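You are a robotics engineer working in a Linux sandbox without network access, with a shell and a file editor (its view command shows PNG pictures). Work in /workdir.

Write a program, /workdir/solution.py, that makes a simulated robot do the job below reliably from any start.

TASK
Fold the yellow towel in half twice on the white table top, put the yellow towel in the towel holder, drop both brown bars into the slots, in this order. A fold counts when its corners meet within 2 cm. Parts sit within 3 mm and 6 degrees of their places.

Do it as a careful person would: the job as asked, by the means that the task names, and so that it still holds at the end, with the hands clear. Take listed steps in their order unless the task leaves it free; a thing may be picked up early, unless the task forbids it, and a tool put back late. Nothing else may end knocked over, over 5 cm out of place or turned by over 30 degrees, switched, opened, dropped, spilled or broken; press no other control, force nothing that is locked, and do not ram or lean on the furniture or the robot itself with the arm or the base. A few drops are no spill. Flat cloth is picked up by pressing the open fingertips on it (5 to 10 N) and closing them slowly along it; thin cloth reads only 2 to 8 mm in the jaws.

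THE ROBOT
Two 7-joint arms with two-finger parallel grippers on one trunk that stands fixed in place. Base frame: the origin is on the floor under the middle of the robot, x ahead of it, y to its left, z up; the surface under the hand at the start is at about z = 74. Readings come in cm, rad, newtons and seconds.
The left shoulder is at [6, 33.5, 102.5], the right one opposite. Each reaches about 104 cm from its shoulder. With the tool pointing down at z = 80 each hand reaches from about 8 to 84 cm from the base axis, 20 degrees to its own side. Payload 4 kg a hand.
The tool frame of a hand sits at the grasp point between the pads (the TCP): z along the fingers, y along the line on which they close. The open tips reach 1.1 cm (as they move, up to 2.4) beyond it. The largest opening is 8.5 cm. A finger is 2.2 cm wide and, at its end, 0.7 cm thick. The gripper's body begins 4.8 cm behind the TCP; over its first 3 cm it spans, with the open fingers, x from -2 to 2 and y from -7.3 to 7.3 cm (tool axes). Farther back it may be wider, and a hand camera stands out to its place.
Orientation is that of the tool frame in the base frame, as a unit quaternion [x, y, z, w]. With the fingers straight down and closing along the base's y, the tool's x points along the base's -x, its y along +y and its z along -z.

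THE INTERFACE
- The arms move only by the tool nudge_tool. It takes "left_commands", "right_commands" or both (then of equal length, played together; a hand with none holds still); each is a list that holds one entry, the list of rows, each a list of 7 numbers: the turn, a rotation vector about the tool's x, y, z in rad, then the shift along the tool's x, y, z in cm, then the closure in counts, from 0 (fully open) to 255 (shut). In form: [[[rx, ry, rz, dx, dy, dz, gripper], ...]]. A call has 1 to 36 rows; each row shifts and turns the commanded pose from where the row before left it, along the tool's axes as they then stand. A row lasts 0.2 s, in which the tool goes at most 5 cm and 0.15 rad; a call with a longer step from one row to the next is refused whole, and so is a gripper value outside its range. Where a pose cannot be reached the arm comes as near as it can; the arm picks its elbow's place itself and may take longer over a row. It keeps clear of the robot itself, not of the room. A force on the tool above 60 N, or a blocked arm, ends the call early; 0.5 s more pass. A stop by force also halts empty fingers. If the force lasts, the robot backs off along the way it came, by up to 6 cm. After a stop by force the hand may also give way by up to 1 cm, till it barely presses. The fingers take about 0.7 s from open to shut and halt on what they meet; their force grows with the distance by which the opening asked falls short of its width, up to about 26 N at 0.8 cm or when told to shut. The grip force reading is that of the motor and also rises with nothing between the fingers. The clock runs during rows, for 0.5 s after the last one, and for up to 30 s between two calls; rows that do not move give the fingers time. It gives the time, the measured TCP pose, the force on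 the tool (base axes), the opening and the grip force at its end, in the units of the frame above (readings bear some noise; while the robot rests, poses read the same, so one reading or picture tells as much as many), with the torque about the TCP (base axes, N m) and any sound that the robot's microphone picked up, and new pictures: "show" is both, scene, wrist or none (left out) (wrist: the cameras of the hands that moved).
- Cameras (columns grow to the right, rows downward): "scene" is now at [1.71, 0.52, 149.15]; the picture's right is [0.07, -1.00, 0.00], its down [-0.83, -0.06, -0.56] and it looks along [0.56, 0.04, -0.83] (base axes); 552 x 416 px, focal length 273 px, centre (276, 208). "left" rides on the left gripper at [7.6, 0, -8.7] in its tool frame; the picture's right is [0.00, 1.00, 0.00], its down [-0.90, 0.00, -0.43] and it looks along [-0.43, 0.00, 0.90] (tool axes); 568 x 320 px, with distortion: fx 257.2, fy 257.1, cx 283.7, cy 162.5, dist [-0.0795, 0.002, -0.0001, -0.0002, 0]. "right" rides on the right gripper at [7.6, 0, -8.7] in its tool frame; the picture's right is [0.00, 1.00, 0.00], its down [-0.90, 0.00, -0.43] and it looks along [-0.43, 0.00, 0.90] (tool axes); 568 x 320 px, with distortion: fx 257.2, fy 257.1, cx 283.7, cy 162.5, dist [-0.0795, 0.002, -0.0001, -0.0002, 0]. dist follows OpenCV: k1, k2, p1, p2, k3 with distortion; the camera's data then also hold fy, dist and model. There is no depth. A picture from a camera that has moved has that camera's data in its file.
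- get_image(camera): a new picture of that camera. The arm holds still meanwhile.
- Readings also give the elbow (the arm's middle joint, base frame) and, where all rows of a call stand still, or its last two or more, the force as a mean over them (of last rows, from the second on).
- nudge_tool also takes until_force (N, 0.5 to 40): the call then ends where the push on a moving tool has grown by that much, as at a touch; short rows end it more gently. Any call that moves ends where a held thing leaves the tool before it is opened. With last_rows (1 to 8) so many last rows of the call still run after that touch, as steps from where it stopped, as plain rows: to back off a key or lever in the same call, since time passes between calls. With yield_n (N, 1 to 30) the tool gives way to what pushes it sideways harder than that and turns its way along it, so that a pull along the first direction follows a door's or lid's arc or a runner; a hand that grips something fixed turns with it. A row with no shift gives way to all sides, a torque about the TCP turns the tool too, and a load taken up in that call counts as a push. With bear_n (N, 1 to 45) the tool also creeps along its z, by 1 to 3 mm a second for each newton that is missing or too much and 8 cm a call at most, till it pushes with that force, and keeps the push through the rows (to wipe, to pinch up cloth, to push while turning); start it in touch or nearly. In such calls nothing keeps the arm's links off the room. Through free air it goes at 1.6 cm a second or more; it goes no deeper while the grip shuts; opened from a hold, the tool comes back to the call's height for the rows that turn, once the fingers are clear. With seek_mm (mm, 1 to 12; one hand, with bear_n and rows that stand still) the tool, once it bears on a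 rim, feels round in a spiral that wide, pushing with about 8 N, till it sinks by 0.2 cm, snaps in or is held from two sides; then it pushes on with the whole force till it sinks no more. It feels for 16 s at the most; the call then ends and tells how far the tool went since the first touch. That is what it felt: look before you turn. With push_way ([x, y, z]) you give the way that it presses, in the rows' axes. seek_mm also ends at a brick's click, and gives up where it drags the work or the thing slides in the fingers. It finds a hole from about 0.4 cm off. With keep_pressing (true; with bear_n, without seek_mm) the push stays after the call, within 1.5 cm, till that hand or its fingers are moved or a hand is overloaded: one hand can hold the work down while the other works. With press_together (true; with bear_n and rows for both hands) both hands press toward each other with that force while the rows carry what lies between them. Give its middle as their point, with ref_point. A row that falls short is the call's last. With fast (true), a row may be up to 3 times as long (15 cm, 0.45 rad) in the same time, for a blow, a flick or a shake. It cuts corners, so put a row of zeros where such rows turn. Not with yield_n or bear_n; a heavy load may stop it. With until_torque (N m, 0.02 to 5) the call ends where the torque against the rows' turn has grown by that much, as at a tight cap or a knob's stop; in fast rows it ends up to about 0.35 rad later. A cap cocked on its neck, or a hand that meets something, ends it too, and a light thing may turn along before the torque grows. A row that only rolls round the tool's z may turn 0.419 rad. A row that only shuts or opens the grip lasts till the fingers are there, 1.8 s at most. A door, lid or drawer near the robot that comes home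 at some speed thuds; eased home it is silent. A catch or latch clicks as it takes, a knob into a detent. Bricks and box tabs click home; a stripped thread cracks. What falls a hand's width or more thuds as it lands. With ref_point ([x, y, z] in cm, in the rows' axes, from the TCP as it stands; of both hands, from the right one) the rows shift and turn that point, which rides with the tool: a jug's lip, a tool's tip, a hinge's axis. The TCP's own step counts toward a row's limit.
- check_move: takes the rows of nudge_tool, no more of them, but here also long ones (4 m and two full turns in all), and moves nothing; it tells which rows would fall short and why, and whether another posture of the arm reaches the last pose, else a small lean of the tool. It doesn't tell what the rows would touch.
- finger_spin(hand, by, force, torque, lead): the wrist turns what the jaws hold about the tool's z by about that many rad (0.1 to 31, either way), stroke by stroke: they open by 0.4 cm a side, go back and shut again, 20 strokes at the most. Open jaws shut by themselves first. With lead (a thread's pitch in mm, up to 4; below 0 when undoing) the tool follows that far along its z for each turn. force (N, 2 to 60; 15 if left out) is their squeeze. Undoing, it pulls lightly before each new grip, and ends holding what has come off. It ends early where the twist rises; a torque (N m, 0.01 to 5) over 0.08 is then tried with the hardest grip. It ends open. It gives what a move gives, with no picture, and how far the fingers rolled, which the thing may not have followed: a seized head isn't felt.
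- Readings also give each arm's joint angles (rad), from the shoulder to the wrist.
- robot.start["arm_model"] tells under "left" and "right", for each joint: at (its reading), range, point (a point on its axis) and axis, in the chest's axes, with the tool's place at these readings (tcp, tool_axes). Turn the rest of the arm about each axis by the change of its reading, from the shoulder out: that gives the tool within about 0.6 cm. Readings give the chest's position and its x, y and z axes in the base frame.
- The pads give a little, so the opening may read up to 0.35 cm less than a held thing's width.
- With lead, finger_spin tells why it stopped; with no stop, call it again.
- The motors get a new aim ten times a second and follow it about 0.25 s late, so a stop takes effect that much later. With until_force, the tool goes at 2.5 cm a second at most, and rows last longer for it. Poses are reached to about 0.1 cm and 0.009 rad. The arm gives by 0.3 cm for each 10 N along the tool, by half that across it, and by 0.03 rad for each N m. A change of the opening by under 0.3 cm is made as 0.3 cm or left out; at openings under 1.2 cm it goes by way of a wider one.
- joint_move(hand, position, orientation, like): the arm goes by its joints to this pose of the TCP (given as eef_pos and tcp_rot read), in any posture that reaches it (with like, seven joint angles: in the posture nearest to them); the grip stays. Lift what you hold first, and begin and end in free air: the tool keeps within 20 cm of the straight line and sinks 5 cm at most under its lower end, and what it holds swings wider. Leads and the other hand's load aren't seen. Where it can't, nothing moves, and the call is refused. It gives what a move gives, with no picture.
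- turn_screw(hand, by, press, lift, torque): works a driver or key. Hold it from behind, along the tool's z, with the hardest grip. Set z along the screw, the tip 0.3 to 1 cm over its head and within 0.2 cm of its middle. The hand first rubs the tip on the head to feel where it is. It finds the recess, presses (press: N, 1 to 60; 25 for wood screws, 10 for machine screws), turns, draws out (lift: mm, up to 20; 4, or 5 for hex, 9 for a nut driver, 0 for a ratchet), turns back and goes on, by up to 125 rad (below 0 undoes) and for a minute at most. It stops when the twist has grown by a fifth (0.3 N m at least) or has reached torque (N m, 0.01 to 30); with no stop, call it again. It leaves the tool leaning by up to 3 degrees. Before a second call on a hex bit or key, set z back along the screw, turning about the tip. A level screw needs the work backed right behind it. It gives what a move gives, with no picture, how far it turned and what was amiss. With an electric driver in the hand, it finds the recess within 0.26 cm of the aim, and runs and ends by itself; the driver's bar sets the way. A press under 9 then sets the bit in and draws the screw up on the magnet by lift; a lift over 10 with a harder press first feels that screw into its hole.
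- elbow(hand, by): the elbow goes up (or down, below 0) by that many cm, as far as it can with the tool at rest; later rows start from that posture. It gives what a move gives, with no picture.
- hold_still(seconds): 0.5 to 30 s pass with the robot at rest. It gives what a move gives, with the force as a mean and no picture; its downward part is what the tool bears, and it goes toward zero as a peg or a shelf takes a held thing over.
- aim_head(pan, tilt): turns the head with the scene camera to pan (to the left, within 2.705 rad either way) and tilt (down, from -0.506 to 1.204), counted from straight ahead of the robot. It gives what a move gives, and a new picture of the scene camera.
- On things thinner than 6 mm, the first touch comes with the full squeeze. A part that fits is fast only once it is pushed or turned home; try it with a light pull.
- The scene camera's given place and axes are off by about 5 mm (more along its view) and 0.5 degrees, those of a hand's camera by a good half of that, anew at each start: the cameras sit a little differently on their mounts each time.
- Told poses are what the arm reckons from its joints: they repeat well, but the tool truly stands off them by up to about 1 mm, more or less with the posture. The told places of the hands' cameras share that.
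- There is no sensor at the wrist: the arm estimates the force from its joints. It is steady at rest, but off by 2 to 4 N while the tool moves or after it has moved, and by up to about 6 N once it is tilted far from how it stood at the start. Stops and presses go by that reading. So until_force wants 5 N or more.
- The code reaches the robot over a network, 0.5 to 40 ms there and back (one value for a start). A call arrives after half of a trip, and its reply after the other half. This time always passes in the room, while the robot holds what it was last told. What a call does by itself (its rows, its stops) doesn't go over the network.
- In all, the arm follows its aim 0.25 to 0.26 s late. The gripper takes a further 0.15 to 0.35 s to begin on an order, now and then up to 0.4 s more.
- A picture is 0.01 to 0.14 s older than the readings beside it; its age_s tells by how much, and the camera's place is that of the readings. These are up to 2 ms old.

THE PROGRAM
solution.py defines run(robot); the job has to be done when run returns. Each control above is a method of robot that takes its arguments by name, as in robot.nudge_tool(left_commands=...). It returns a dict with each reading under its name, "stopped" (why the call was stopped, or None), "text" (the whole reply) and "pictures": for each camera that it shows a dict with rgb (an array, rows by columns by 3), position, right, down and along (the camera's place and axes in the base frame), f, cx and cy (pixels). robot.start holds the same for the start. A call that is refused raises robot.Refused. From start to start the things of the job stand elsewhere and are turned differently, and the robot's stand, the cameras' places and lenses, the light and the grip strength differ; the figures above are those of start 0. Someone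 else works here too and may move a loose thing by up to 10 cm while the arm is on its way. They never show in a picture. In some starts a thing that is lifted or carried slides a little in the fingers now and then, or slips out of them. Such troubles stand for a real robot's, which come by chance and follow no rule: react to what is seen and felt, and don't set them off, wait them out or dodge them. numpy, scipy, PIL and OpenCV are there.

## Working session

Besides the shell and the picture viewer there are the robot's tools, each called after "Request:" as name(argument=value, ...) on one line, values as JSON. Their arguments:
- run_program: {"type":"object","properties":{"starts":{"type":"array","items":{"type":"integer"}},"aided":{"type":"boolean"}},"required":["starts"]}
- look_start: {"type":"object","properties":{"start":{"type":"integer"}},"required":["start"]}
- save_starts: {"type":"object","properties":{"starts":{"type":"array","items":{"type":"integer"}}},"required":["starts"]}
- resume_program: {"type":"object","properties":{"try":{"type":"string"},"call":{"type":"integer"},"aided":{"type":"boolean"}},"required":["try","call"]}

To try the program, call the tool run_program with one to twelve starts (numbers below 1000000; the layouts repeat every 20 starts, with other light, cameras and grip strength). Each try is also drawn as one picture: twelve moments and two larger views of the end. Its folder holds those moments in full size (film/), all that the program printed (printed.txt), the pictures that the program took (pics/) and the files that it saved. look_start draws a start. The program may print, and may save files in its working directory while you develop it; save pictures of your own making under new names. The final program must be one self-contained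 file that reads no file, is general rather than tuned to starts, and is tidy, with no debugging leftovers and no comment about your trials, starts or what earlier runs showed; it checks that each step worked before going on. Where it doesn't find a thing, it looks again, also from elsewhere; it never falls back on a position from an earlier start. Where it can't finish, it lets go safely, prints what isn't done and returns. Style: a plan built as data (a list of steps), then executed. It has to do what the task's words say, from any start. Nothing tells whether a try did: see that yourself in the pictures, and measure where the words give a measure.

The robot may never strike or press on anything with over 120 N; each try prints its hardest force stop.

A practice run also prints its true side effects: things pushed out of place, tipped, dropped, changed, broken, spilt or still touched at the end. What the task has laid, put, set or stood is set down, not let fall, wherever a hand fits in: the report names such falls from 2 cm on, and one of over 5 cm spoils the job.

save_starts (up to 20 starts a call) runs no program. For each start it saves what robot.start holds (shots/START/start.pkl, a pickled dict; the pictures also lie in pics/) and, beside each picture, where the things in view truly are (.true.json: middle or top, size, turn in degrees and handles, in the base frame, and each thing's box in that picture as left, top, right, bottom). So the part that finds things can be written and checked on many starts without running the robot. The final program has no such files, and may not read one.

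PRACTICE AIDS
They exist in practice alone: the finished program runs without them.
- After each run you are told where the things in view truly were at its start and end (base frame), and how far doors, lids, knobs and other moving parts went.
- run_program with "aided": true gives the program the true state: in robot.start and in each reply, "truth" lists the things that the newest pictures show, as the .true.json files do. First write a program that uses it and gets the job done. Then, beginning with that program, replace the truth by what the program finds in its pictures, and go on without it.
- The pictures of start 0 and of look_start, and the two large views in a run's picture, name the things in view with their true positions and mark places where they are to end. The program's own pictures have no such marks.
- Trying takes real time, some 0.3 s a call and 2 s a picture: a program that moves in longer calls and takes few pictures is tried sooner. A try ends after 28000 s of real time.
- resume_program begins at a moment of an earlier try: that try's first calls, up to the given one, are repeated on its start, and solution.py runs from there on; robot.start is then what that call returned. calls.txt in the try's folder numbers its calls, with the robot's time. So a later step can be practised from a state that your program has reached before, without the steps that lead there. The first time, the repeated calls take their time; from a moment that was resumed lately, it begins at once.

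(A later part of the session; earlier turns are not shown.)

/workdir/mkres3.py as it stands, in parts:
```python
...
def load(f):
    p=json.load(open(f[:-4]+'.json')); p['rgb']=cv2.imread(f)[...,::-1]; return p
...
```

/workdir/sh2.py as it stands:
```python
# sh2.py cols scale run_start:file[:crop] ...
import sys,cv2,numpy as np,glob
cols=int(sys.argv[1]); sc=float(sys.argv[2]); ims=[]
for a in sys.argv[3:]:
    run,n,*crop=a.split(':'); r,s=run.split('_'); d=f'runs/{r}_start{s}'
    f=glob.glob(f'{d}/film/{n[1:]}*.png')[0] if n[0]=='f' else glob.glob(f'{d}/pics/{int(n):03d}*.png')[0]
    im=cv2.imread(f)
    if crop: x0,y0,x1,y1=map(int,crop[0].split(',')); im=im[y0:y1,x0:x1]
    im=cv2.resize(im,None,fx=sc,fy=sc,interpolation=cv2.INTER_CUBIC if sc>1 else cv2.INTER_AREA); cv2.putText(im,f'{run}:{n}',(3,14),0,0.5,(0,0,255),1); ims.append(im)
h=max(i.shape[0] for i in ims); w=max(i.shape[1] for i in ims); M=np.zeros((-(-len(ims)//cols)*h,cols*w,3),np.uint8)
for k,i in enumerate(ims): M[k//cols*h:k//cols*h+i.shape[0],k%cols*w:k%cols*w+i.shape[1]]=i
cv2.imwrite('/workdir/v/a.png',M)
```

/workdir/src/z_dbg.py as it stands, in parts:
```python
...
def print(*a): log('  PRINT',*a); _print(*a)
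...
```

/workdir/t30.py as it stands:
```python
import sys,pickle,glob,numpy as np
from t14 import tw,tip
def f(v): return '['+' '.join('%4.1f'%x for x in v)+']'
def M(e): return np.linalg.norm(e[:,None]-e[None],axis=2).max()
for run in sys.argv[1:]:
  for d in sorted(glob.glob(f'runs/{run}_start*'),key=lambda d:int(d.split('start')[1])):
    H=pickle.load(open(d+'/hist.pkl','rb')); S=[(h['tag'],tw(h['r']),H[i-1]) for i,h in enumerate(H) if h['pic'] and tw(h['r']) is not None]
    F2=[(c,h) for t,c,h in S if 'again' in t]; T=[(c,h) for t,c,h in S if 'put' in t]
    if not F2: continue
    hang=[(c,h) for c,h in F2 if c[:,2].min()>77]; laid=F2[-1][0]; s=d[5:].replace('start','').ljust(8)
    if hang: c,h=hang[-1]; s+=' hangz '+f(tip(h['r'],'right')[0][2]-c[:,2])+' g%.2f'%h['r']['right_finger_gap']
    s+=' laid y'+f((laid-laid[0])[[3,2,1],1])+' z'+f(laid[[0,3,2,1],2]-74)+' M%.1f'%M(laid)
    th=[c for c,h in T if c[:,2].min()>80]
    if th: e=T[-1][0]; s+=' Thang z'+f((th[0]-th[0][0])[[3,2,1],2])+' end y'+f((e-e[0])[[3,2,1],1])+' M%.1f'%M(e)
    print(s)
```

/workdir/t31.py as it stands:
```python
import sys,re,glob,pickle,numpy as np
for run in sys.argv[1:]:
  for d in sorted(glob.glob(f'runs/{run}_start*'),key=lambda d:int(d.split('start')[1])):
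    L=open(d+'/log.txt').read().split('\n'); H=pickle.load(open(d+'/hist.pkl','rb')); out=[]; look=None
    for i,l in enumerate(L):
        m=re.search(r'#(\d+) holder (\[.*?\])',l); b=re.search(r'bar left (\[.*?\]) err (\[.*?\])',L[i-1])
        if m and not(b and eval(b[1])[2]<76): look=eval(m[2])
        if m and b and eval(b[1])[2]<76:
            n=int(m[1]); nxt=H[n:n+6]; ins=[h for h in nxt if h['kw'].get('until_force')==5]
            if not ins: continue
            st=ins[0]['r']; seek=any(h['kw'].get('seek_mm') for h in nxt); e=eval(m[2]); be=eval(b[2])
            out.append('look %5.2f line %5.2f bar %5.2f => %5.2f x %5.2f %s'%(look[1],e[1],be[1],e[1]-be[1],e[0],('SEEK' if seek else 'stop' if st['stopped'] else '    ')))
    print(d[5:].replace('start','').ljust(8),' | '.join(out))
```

```bash
cd /workdir && python3 t30.py 081; python3 t31.py 081 | cut -c1-200
```

```text
081_110  hangz [13.1 13.0 13.4 13.2] g0.36 laid y[-0.2 -0.3 -1.3] z[ 0.6  0.4  0.3  0.1] M1.4 Thang z[-0.4 -0.5 -0.3] end y[ 0.0 -0.1 -0.3] M0.7
081_111  hangz [13.1 13.2 13.4 13.3] g0.37 laid y[-0.3 -0.4 -1.2] z[ 0.6  0.4  0.2  0.1] M1.3 Thang z[ 0.0 -0.1  1.0] end y[-0.3 -0.2 -1.7] M1.8
081_112  hangz [13.4 13.1 13.4 13.4] g0.39 laid y[-0.2 -0.4 -1.0] z[ 0.6  0.4  0.2  0.1] M1.1 Thang z[-0.1 -0.1 -0.3] end y[-0.2 -0.3 -0.2] M0.8
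081_113  hangz [13.4 13.3 13.4 13.3] g0.49 laid y[-0.2 -0.4 -1.0] z[ 0.6  0.4  0.2  0.1] M1.1 Thang z[-0.2 -0.3 -0.5] end y[ 0.0 -0.3 -0.1] M0.5
081_114  hangz [13.1 13.1 13.5 13.6] g0.32 laid y[ 0.2  0.1 -0.8] z[ 0.6  0.4  0.3  0.1] M1.2 Thang z[-0.6 -0.6 -0.6] end y[ 0.2  0.1  0.1] M0.8
081_115  hangz [13.3 13.3 13.4 13.5] g0.43 laid y[-0.1 -0.2 -0.7] z[ 0.6  0.4  0.2  0.1] M0.9 Thang z[-0.1 -0.2 -0.6] end y[-0.1 -0.4 -0.1] M0.6
081_116  hangz [13.3 13.0 13.2 13.2] g0.43 laid y[-0.2 -0.5 -1.1] z[ 0.6  0.4  0.2  0.1] M1.2 Thang z[-0.1 -0.2 -0.5] end y[-0.1 -0.3 -0.4] M0.7
081_117  hangz [13.2 13.1 13.4 13.4] g0.40 laid y[-0.1 -0.4 -1.1] z[ 0.6  0.4  0.2  0.1] M1.2 Thang z[-0.1 -0.1 -0.2] end y[-0.3 -0.4 -0.3] M0.6
081_118  hangz [13.2 13.1 13.4 13.2] g0.41 laid y[-0.2 -0.3 -1.2] z[ 0.6  0.4  0.2  0.1] M1.3 Thang z[ 0.0 -0.1 -0.2] end y[-0.2 -0.3 -0.3] M0.7
081_119  hangz [13.1 13.1 13.4 13.2] g0.41 laid y[-0.2 -0.3 -1.2] z[ 0.6  0.4  0.3  0.1] M1.3 Thang z[-0.1 -0.2 -0.2] end y[-0.1 -0.3 -0.2] M0.9
081_120  hangz [13.2 13.0 13.3 13.2] g0.38 laid y[-0.5 -1.8 -2.8] z[ 0.1  0.1  0.1  0.1] M2.8
081_125  hangz [13.3 13.2 13.3 13.2] g0.52 laid y[-0.3 -0.4 -1.2] z[ 0.6  0.4  0.2  0.1] M1.3 Thang z[-0.1 -0.2 -0.4] end y[-0.1 -0.2 -0.1] M0.8
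081_110  look  0.04 line  0.04 bar  0.02 =>  0.02 x -0.05      | look  0.04 line  0.04 bar  0.12 => -0.08 x -0.04     
081_111  look  0.23 line  0.23 bar  0.14 =>  0.09 x  0.08      | look  0.19 line  0.19 bar  0.21 => -0.02 x  0.09     
081_112  look  0.09 line  0.09 bar  0.07 =>  0.02 x  0.08      | look  0.15 line  0.15 bar  0.19 => -0.04 x  0.08     
081_113  look -0.04 line -0.04 bar -0.01 => -0.03 x -0.08      | look -0.05 line -0.05 bar  0.01 => -0.06 x -0.09 SEEK
081_114  look  0.14 line  0.14 bar  0.08 =>  0.06 x  0.00      | look  0.13 line  0.13 bar  0.19 => -0.06 x  0.01     
081_115  look  0.04 line  0.04 bar -0.03 =>  0.07 x -0.06 stop | look  0.01 line  0.01 bar  0.10 => -0.09 x -0.06     
081_116  look -0.08 line -0.08 bar -0.01 => -0.07 x  0.01      | look -0.04 line -0.04 bar -0.03 => -0.01 x  0.01     
081_117  look  0.05 line  0.05 bar  0.08 => -0.03 x -0.02      | look  0.07 line  0.07 bar  0.03 =>  0.04 x -0.03     
081_118  look  0.16 line  0.16 bar  0.13 =>  0.03 x -0.11      | look  0.11 line  0.11 bar  0.20 => -0.09 x -0.12     
081_119  look  0.10 line  0.10 bar  0.03 =>  0.07 x -0.02      | look  0.10 line  0.10 bar  0.11 => -0.01 x -0.06 SEEK
081_120  
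081_125  look -0.03 line -0.03 bar -0.00 => -0.03 x  0.01      | look  0.01 line  0.01 bar  0.02 => -0.01 x  0.01     
```

```bash
cd /workdir && sed -n 9,20p runs/081_start120/log.txt | cut -c1-220; python3 - <<'EOF'
import pickle,numpy as np
H=pickle.load(open('/workdir/runs/081_start120/hist.pkl','rb'))
for h in H[56:64]:
    r=h['r']
    if 'right_eef_pos' in r: print(h['n'],h['name'],r['left_eef_pos'],r['right_eef_pos'],np.round(r['right_joint angles'],2).tolist(),r['left_elbow'],r['right_elbow']); print('    ',[l[:200] for l in r['text'].split('\n') if 'reach' in l or 'short' in l or 'itself' in l])
EOF
ls runs/078*/pics | grep right.png | tr '\n' ' '; python3 sh2.py 2 2.4 078_200:77:200,120,460,300 080_200:105:200,120,460,300 079_200:97:200,100,460,280 079_200:100:200,120,460,300
```

```text
 #44 towel sides [20.1,29.6,20.4,29.5] mid-err [0.0,-0.0] own [[0.6,-0.1,-0.1],[0.7,-29.7,-0.1],[0.1,-30.0,0.1]] F1 0.6 0.7 M 30.0 top 75.3
#44 t=90 fold the towel in half again
 #48 towel sides [20.2,29.7,20.4,29.4] mid-err [0.0,-0.1] own [[0.6,-0.1,-0.1],[0.7,-29.7,-0.1],[0.1,-30.0,0.1]] F1 0.6 0.7 M 30.0 top 75.3
   #56 gaps 0.56 0.38 4.5 23.7
   #58 hang [[0.7,0.0,-0.1],[1.3,-26.2,-0.1],[0.9,-26.5,0.1]] gaps 0.53 0.38 4.2 23.3
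   #60 hang [[0.5,-0.1,0.0],[0.5,-0.9,-0.1],[0.0,-1.1,0.2]] gaps 0.53 0.38 3.7 24.2
   #61 right hand out of reach, approached as far as the arm can: row 6 (row 6: the arm would meet the other arm; short by 1.1 cm and 0.0 rad)
  PRINT fold the towel in half again: a hand fell short of its pose
   #62 STOP stopped in row 18 (right hand): the force on the tool changed by as much as was asked; the commanded pose now 
 #77 towel sides [20.5,9.6,22.5,9.9] mid-err [-0.4,0.0] own [[0.5,-0.5,0.0],[0.6,-1.8,0.0],[0.1,-2.8,0.0]] F1 0.7 1.1 M 2.8 top 77.4
 #81 towel sides [20.6,9.7,22.7,10.0] mid-err [-0.5,-0.0] own [[0.5,-0.5,0.0],[0.6,-1.8,0.0],[0.1,-2.8,0.0]] F1 0.7 1.1 M 2.8 top 77.4
  PRINT fold the towel in half again: the towel does not lie folded once
57 nudge_tool [65.99, 5.2, 77.8] [47.93, 4.81, 78.05] [0.38, 1.01, -0.7, 1.37, 0.7, 1.01, 1.93] [42.51, 21.99, 120.31] [39.1, -20.61, 125.3]
     []
59 nudge_tool [66.18, 5.02, 94.35] [48.05, 4.82, 94.42] [0.36, 0.82, -0.8, 1.18, 0.56, 1.36, 2.05] [39.8, 22.19, 125.02] [34.68, -22.9, 131.61]
     []
61 nudge_tool [66.07, 9.29, 94.38] [48.05, 8.22, 94.27] [0.45, 0.86, -0.78, 1.07, 0.57, 1.4, 2.02] [39.4, 25.8, 127.11] [34.91, -19.91, 130.09]
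     ['right hand out of reach, approached as far as the arm can: row 6 (row 6: the arm would meet the other arm; short by 1.1 cm and 0.0 rad)']
62 nudge_tool [66.15, 9.3, 77.49] [48.08, 8.28, 77.66] [0.45, 1.05, -0.68, 1.27, 0.68, 1.05, 1.93] [42.8, 25.8, 121.49] [38.89, -17.7, 123.81]
     []
63 nudge_tool [66.18, 9.31, 77.49] [47.96, 8.19, 77.59] [0.45, 1.05, -0.68, 1.27, 0.68, 1.05, 1.93] [42.91, 25.79, 121.49] [38.9, -17.79, 123.9]
     []
64 nudge_tool [66.19, 9.31, 77.5] [47.96, 8.19, 77.61] [0.45, 1.05, -0.68, 1.27, 0.68, 1.05, 1.93] [42.91, 25.79, 121.49] [38.9, -17.79, 123.9]
     []
069_right.png 071_right.png 074_right.png 078_right.png 097_right.png 099_right.png 109_right.png 121_right.png Traceback (most recent call last):
  File "/workdir/sh2.py", line 6, in <module>
    f=glob.glob(f'{d}/film/{n[1:]}*.png')[0] if n[0]=='f' else glob.glob(f'{d}/pics/{int(n):03d}*.png')[0]
                                                               ~~~~~~~~~~~~~~~~~~~~~~~~~~~~~~~~~~~~~~~~^^^
IndexError: list index out of range
```

View /workdir/v/a.png

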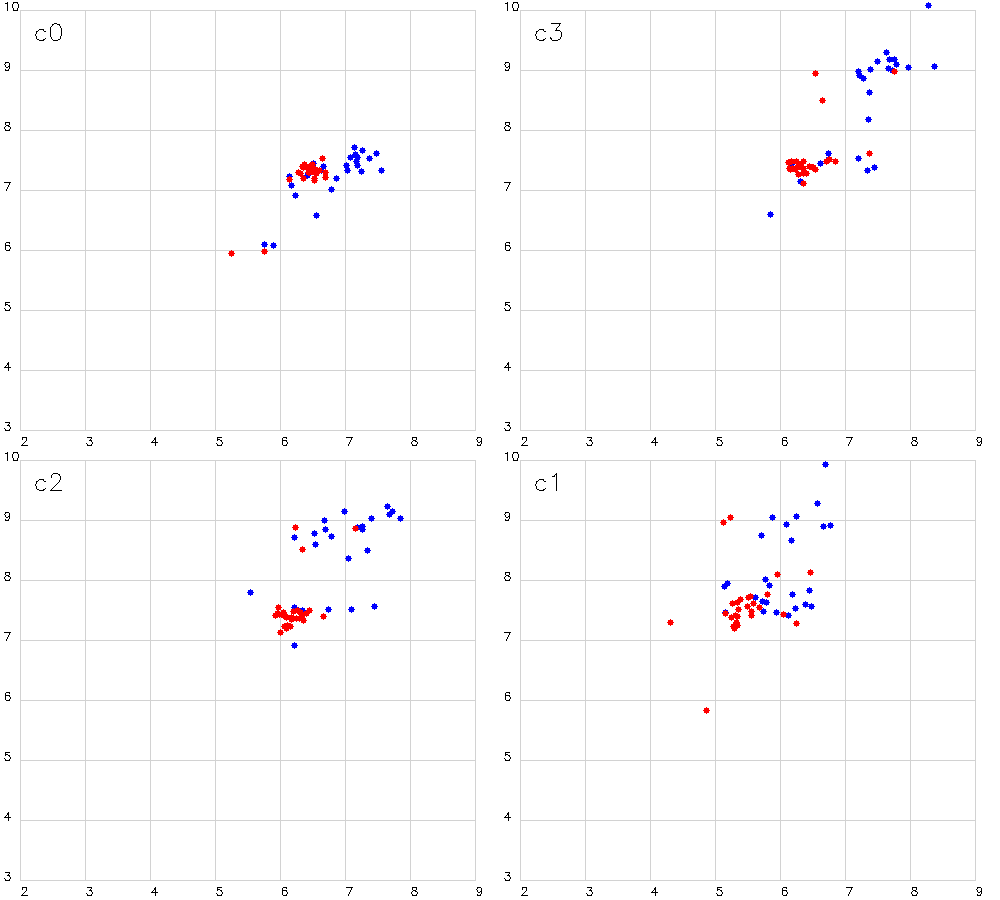

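```bash
cd /workdir && wc -l src/*.py && cat src/a_base.py src/d_rig.py
```

```text
    79 src/a_base.py
    78 src/b_view.py
   222 src/c_find.py
   147 src/d_rig.py
   541 src/e_job.py
   532 src/e_job_071.py
   503 src/e_job_old.py
   530 src/e_job_wide.py
    46 src/f_plan.py
     4 src/lays.py
    11 src/r1.py
     2 src/var.py
     7 src/x1.py
    18 src/x10.py
    64 src/x11.py
     5 src/x12.py
    14 src/x13.py
     8 src/x14.py
    13 src/x15.py
    22 src/x16.py
    11 src/x17.py
    10 src/x18.py
     9 src/x19.py
    28 src/x2.py
    12 src/x3.py
    25 src/x4b.py
     6 src/x5.py
    40 src/x6.py
    81 src/x7.py
    61 src/x7_old.py
    26 src/x8.py
    10 src/x9.py
    71 src/z_dbg.py
  3236 total
"""Folds the yellow towel twice, lays it in the towel holder and sets both bars into the holder's slots.

Lengths are in cm, angles in rad, places in the robot's base frame.
"""
from collections import namedtuple
from contextlib import suppress
from functools import cached_property, partial

import cv2
import numpy as np
from scipy.ndimage import gaussian_filter, gaussian_filter1d, maximum_filter1d
from scipy.optimize import least_squares
from scipy.spatial.transform import Rotation

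X, Y, Z = np.eye(3)
QUARTER = np.pi / 2
HANDS = ("left", "right")

TABLE = 74.0
TOWEL_WIDTH, TOWEL_LENGTH = 30.0, 42.0
HOLDER_SIZE = (30.6, 23.6)
HOLDER_FLOOR, HOLDER_RIM, SLOT_BOTTOM, SLOT_TOP = TABLE + 0.8, TABLE + 3.0, TABLE + 4.0, TABLE + 6.0
SLOT_OFFSET = 6.0
BAR_LENGTH, BAR_WIDTH, BAR_HEIGHT = 24.2, 1.8, 2.0

Place = namedtuple("Place", "middle angle slope", defaults=[0.0])
Pose = namedtuple("Pose", "point axes gap")


class Trouble(Exception):
    """Something did not come out as planned."""


def require(condition, complaint):
    if not condition:
        raise Trouble(complaint)


# ---------------------------------------------------------------- geometry

def unit(v):
    return v / np.linalg.norm(v)


def turn(vector):
    return cv2.Rodrigues(np.asarray(vector, float))[0]


def turn_between(axes, goal):
    return Rotation.from_matrix(axes.T @ goal).as_rotvec()


def way(angle):
    return np.array([np.cos(angle), np.sin(angle), 0.0])


def heading(v):
    return np.arctan2(v[1], v[0])


def at(point, z):
    return np.array([point[0], point[1], z], float)


def apart(a, b):
    return np.hypot(a[0] - b[0], a[1] - b[1])


def steps(count):
    return np.linspace(0, 1, count + 1)[1:]


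def eased(count):
    return (1 - np.cos(np.pi * steps(count))) / 2


def blend(a, b, share):
    return a + (b - a) * share


# ---------------------------------------------------------------- moving the arms

DOWN = np.diag([-1.0, 1.0, -1.0])
SHOULDER = {"left": np.array([6.0, 33.5, 102.5]), "right": np.array([6.0, -33.5, 102.5])}
# The left elbow leans in, away from the wall, except where it must make room for the right arm.
SWIVEL = {"left": np.radians(-22), "right": np.radians(-30)}
SWIVEL_OUT = np.radians(22)
WRIST_TO_TIP, WRIST_REACH = 33.35, 71.0
OPEN = 8.5


def tip_depth(gap):
    """How far the fingertips reach beyond the TCP at this opening."""
    return 2.4 - 5.715 * (1 - np.sqrt(1 - (gap / 11.43 - 0.1045) ** 2))


def tip_pose(hand, tip, yaw, gap, tilt=np.zeros(3), level=False):
    """Fingers down with their tips at a point, leaning as far as the reach needs.

    With `level` the hand leans only about the jaws' line, so that both fingertips stay at one height.
    """
    upright = turn(tilt) @ turn(Z * yaw) @ DOWN
    about = unit(np.cross(upright[:, 2], tip - SHOULDER[hand]))
    if level:
        about = upright[:, 1] * np.sign(upright[:, 1] @ about)
    for lean in np.radians(np.arange(0, 60, 0.25)):
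        axes = turn(about * lean) @ upright
        if np.linalg.norm(tip - WRIST_TO_TIP * axes[:, 2] - SHOULDER[hand]) <= WRIST_REACH:
            break
    return Pose(tip - axes[:, 2] * tip_depth(gap), axes, gap)


class Arm:
    """The kinematics of one arm, used to choose its posture."""

    def __init__(self, model, chest):
        self.zero, self.limits = np.array(model["at"]), np.array(model["range"])
        self.pivots, self.tcp = np.array(model["point"]) + chest, np.array(model["tcp"]) + chest
        self.joint_axes, self.tool_axes = np.array(model["axis"]), np.array(model["tool_axes"]).T

    def forward(self, joints):
        """The TCP, the tool's axes and the elbow's swivel about the line from shoulder to wrist."""
        axes, shift, pivots = np.eye(3), np.zeros(3), []
        for axis, pivot, angle in zip(self.joint_axes, self.pivots, joints - self.zero):
            pivots.append(axes @ pivot + shift)
            joint = turn(unit(axis) * angle)
            shift, axes = axes @ (pivot - joint @ pivot) + shift, axes @ joint
        line, elbow = unit(pivots[5] - pivots[1]), pivots[3] - pivots[1]
        left = unit(np.cross(Z, line))
        return axes @ self.tcp + shift, axes @ self.tool_axes, np.arctan2(elbow @ left, elbow @ np.cross(line, left))

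    def joints_for(self, pose, swivel, guess):
        def misfit(joints):
            point, axes, now = self.forward(joints)
            return np.r_[point - pose.point, 30 * turn_between(axes, pose.axes), 10 * (now - swivel)]

        low, high = self.limits.T
        return least_squares(misfit, np.clip(guess, low + 0.05, high - 0.05), bounds=(low + 0.01, high - 0.01)).x


class Rig:
    """The robot's controls, in terms of poses in the base frame."""

    def __init__(self, robot):
        self.robot, self.state = robot, robot.start
        self.arms = {h: Arm(robot.start["arm_model"][h], np.array(robot.start["chest position"])) for h in HANDS}
        self.mounts = {camera: np.zeros(6) for camera in (*HANDS, "scene")}

    def gap(self, hand):
        return self.state[hand + "_finger_gap"]

    def pose(self, hand, gap):
        """Where the hand is now, with this opening."""
        axes = Rotation.from_quat(self.state[hand + "_tcp_rot"]).as_matrix()
        return Pose(np.array(self.state[hand + "_eef_pos"], float), axes, gap)

    def tip(self, hand):
        point, axes, gap = self.pose(hand, self.gap(hand))
        return point + axes[:, 2] * tip_depth(min(gap, OPEN))

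    def follow(self, path, stride=3.0, **options):
        """Goes through waypoints, each a dict of hand to Pose, in one row or more to each.

        Returns True if a move by feel ended early.
        """
        now = {hand: self.pose(hand, None) for hand in path[0]}
        rows = []
        for goal in path:
            legs = {h: (goal[h].point - now[h].point, turn_between(now[h].axes, goal[h].axes)) for h in now}
            longest = max(max(np.linalg.norm(s) / stride, np.linalg.norm(t) / 0.12) for s, t in legs.values())
            count = max(1, int(np.ceil(longest)))
            rows += [{h: Pose(now[h].point + s * share, now[h].axes @ turn(t * share), goal[h].gap)
                      for h, (s, t) in legs.items()} for share in steps(count)]
            now = goal
        for first in range(0, len(rows), 36):
            part = rows[first:first + 36]
            self.state = self.robot.nudge_tool(**{h + "_commands": [self.commands(h, part)] for h in now}, **options)
            stopped = self.state["stopped"]
            if stopped and options:
                return True
            require(not stopped, stopped)
            require(options or all(np.linalg.norm(self.pose(h, None).point - part[-1][h].point) < 1.5 for h in now),
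                    "a hand fell short of its pose")
        return False

    def commands(self, hand, rows):
        commands, before = [], self.pose(hand, None)
        for pose in (row[hand] for row in rows):
            closure = np.clip(255 * (1 - pose.gap / OPEN), 0, 255)
            command = np.r_[turn_between(before.axes, pose.axes), (pose.point - before.point) @ before.axes, closure]
            commands.append(np.round(command, 5).tolist())
            before = pose
        return commands

    def move(self, goal, stride=4.0, **options):
        return self.follow([goal], stride, **options)

    def fingers(self, hands, gaps, **options):
        return self.follow([{hand: self.pose(hand, gap) for hand in hands} for gap in gaps], **options)

    def shift(self, hands, offset, gap, stride=1.5, **options):
        poses = {hand: self.pose(hand, gap) for hand in hands}
        return self.move({hand: p._replace(point=p.point + offset) for hand, p in poses.items()}, stride, **options)

    def seat(self, hand, tip, yaw, gap=OPEN, swivel=None):
        """Goes through free air to a pose, in the posture with the elbow up and the wrist wound to `yaw`."""
        pose = tip_pose(hand, tip, yaw, gap)
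        bearing, side = heading(tip - SHOULDER[hand]), np.sign(SHOULDER[hand][1])
        guess = [-side * bearing, 0.8, 0, 1.2, 0, 1.1, np.pi - side * (yaw - bearing)]
        self.state = self.robot.joint_move(
            hand=hand, position=pose.point.tolist(), orientation=Rotation.from_matrix(pose.axes).as_quat().tolist(),
            like=self.arms[hand].joints_for(pose, swivel or SWIVEL[hand], guess).tolist())
        require(not self.state["stopped"], self.state["stopped"])
        if abs(self.gap(hand) - gap) > 1:
            self.fingers([hand], [gap])

    def raise_elbow(self, hand):
        try:
            self.state = self.robot.elbow(hand=hand, by=15)
        except self.robot.Refused:
            pass

    def look(self, camera):
        self.state = self.robot.hold_still(seconds=0.5)
        return View(self.robot.get_image(camera=camera)["pictures"][camera], self.mounts[camera])
```

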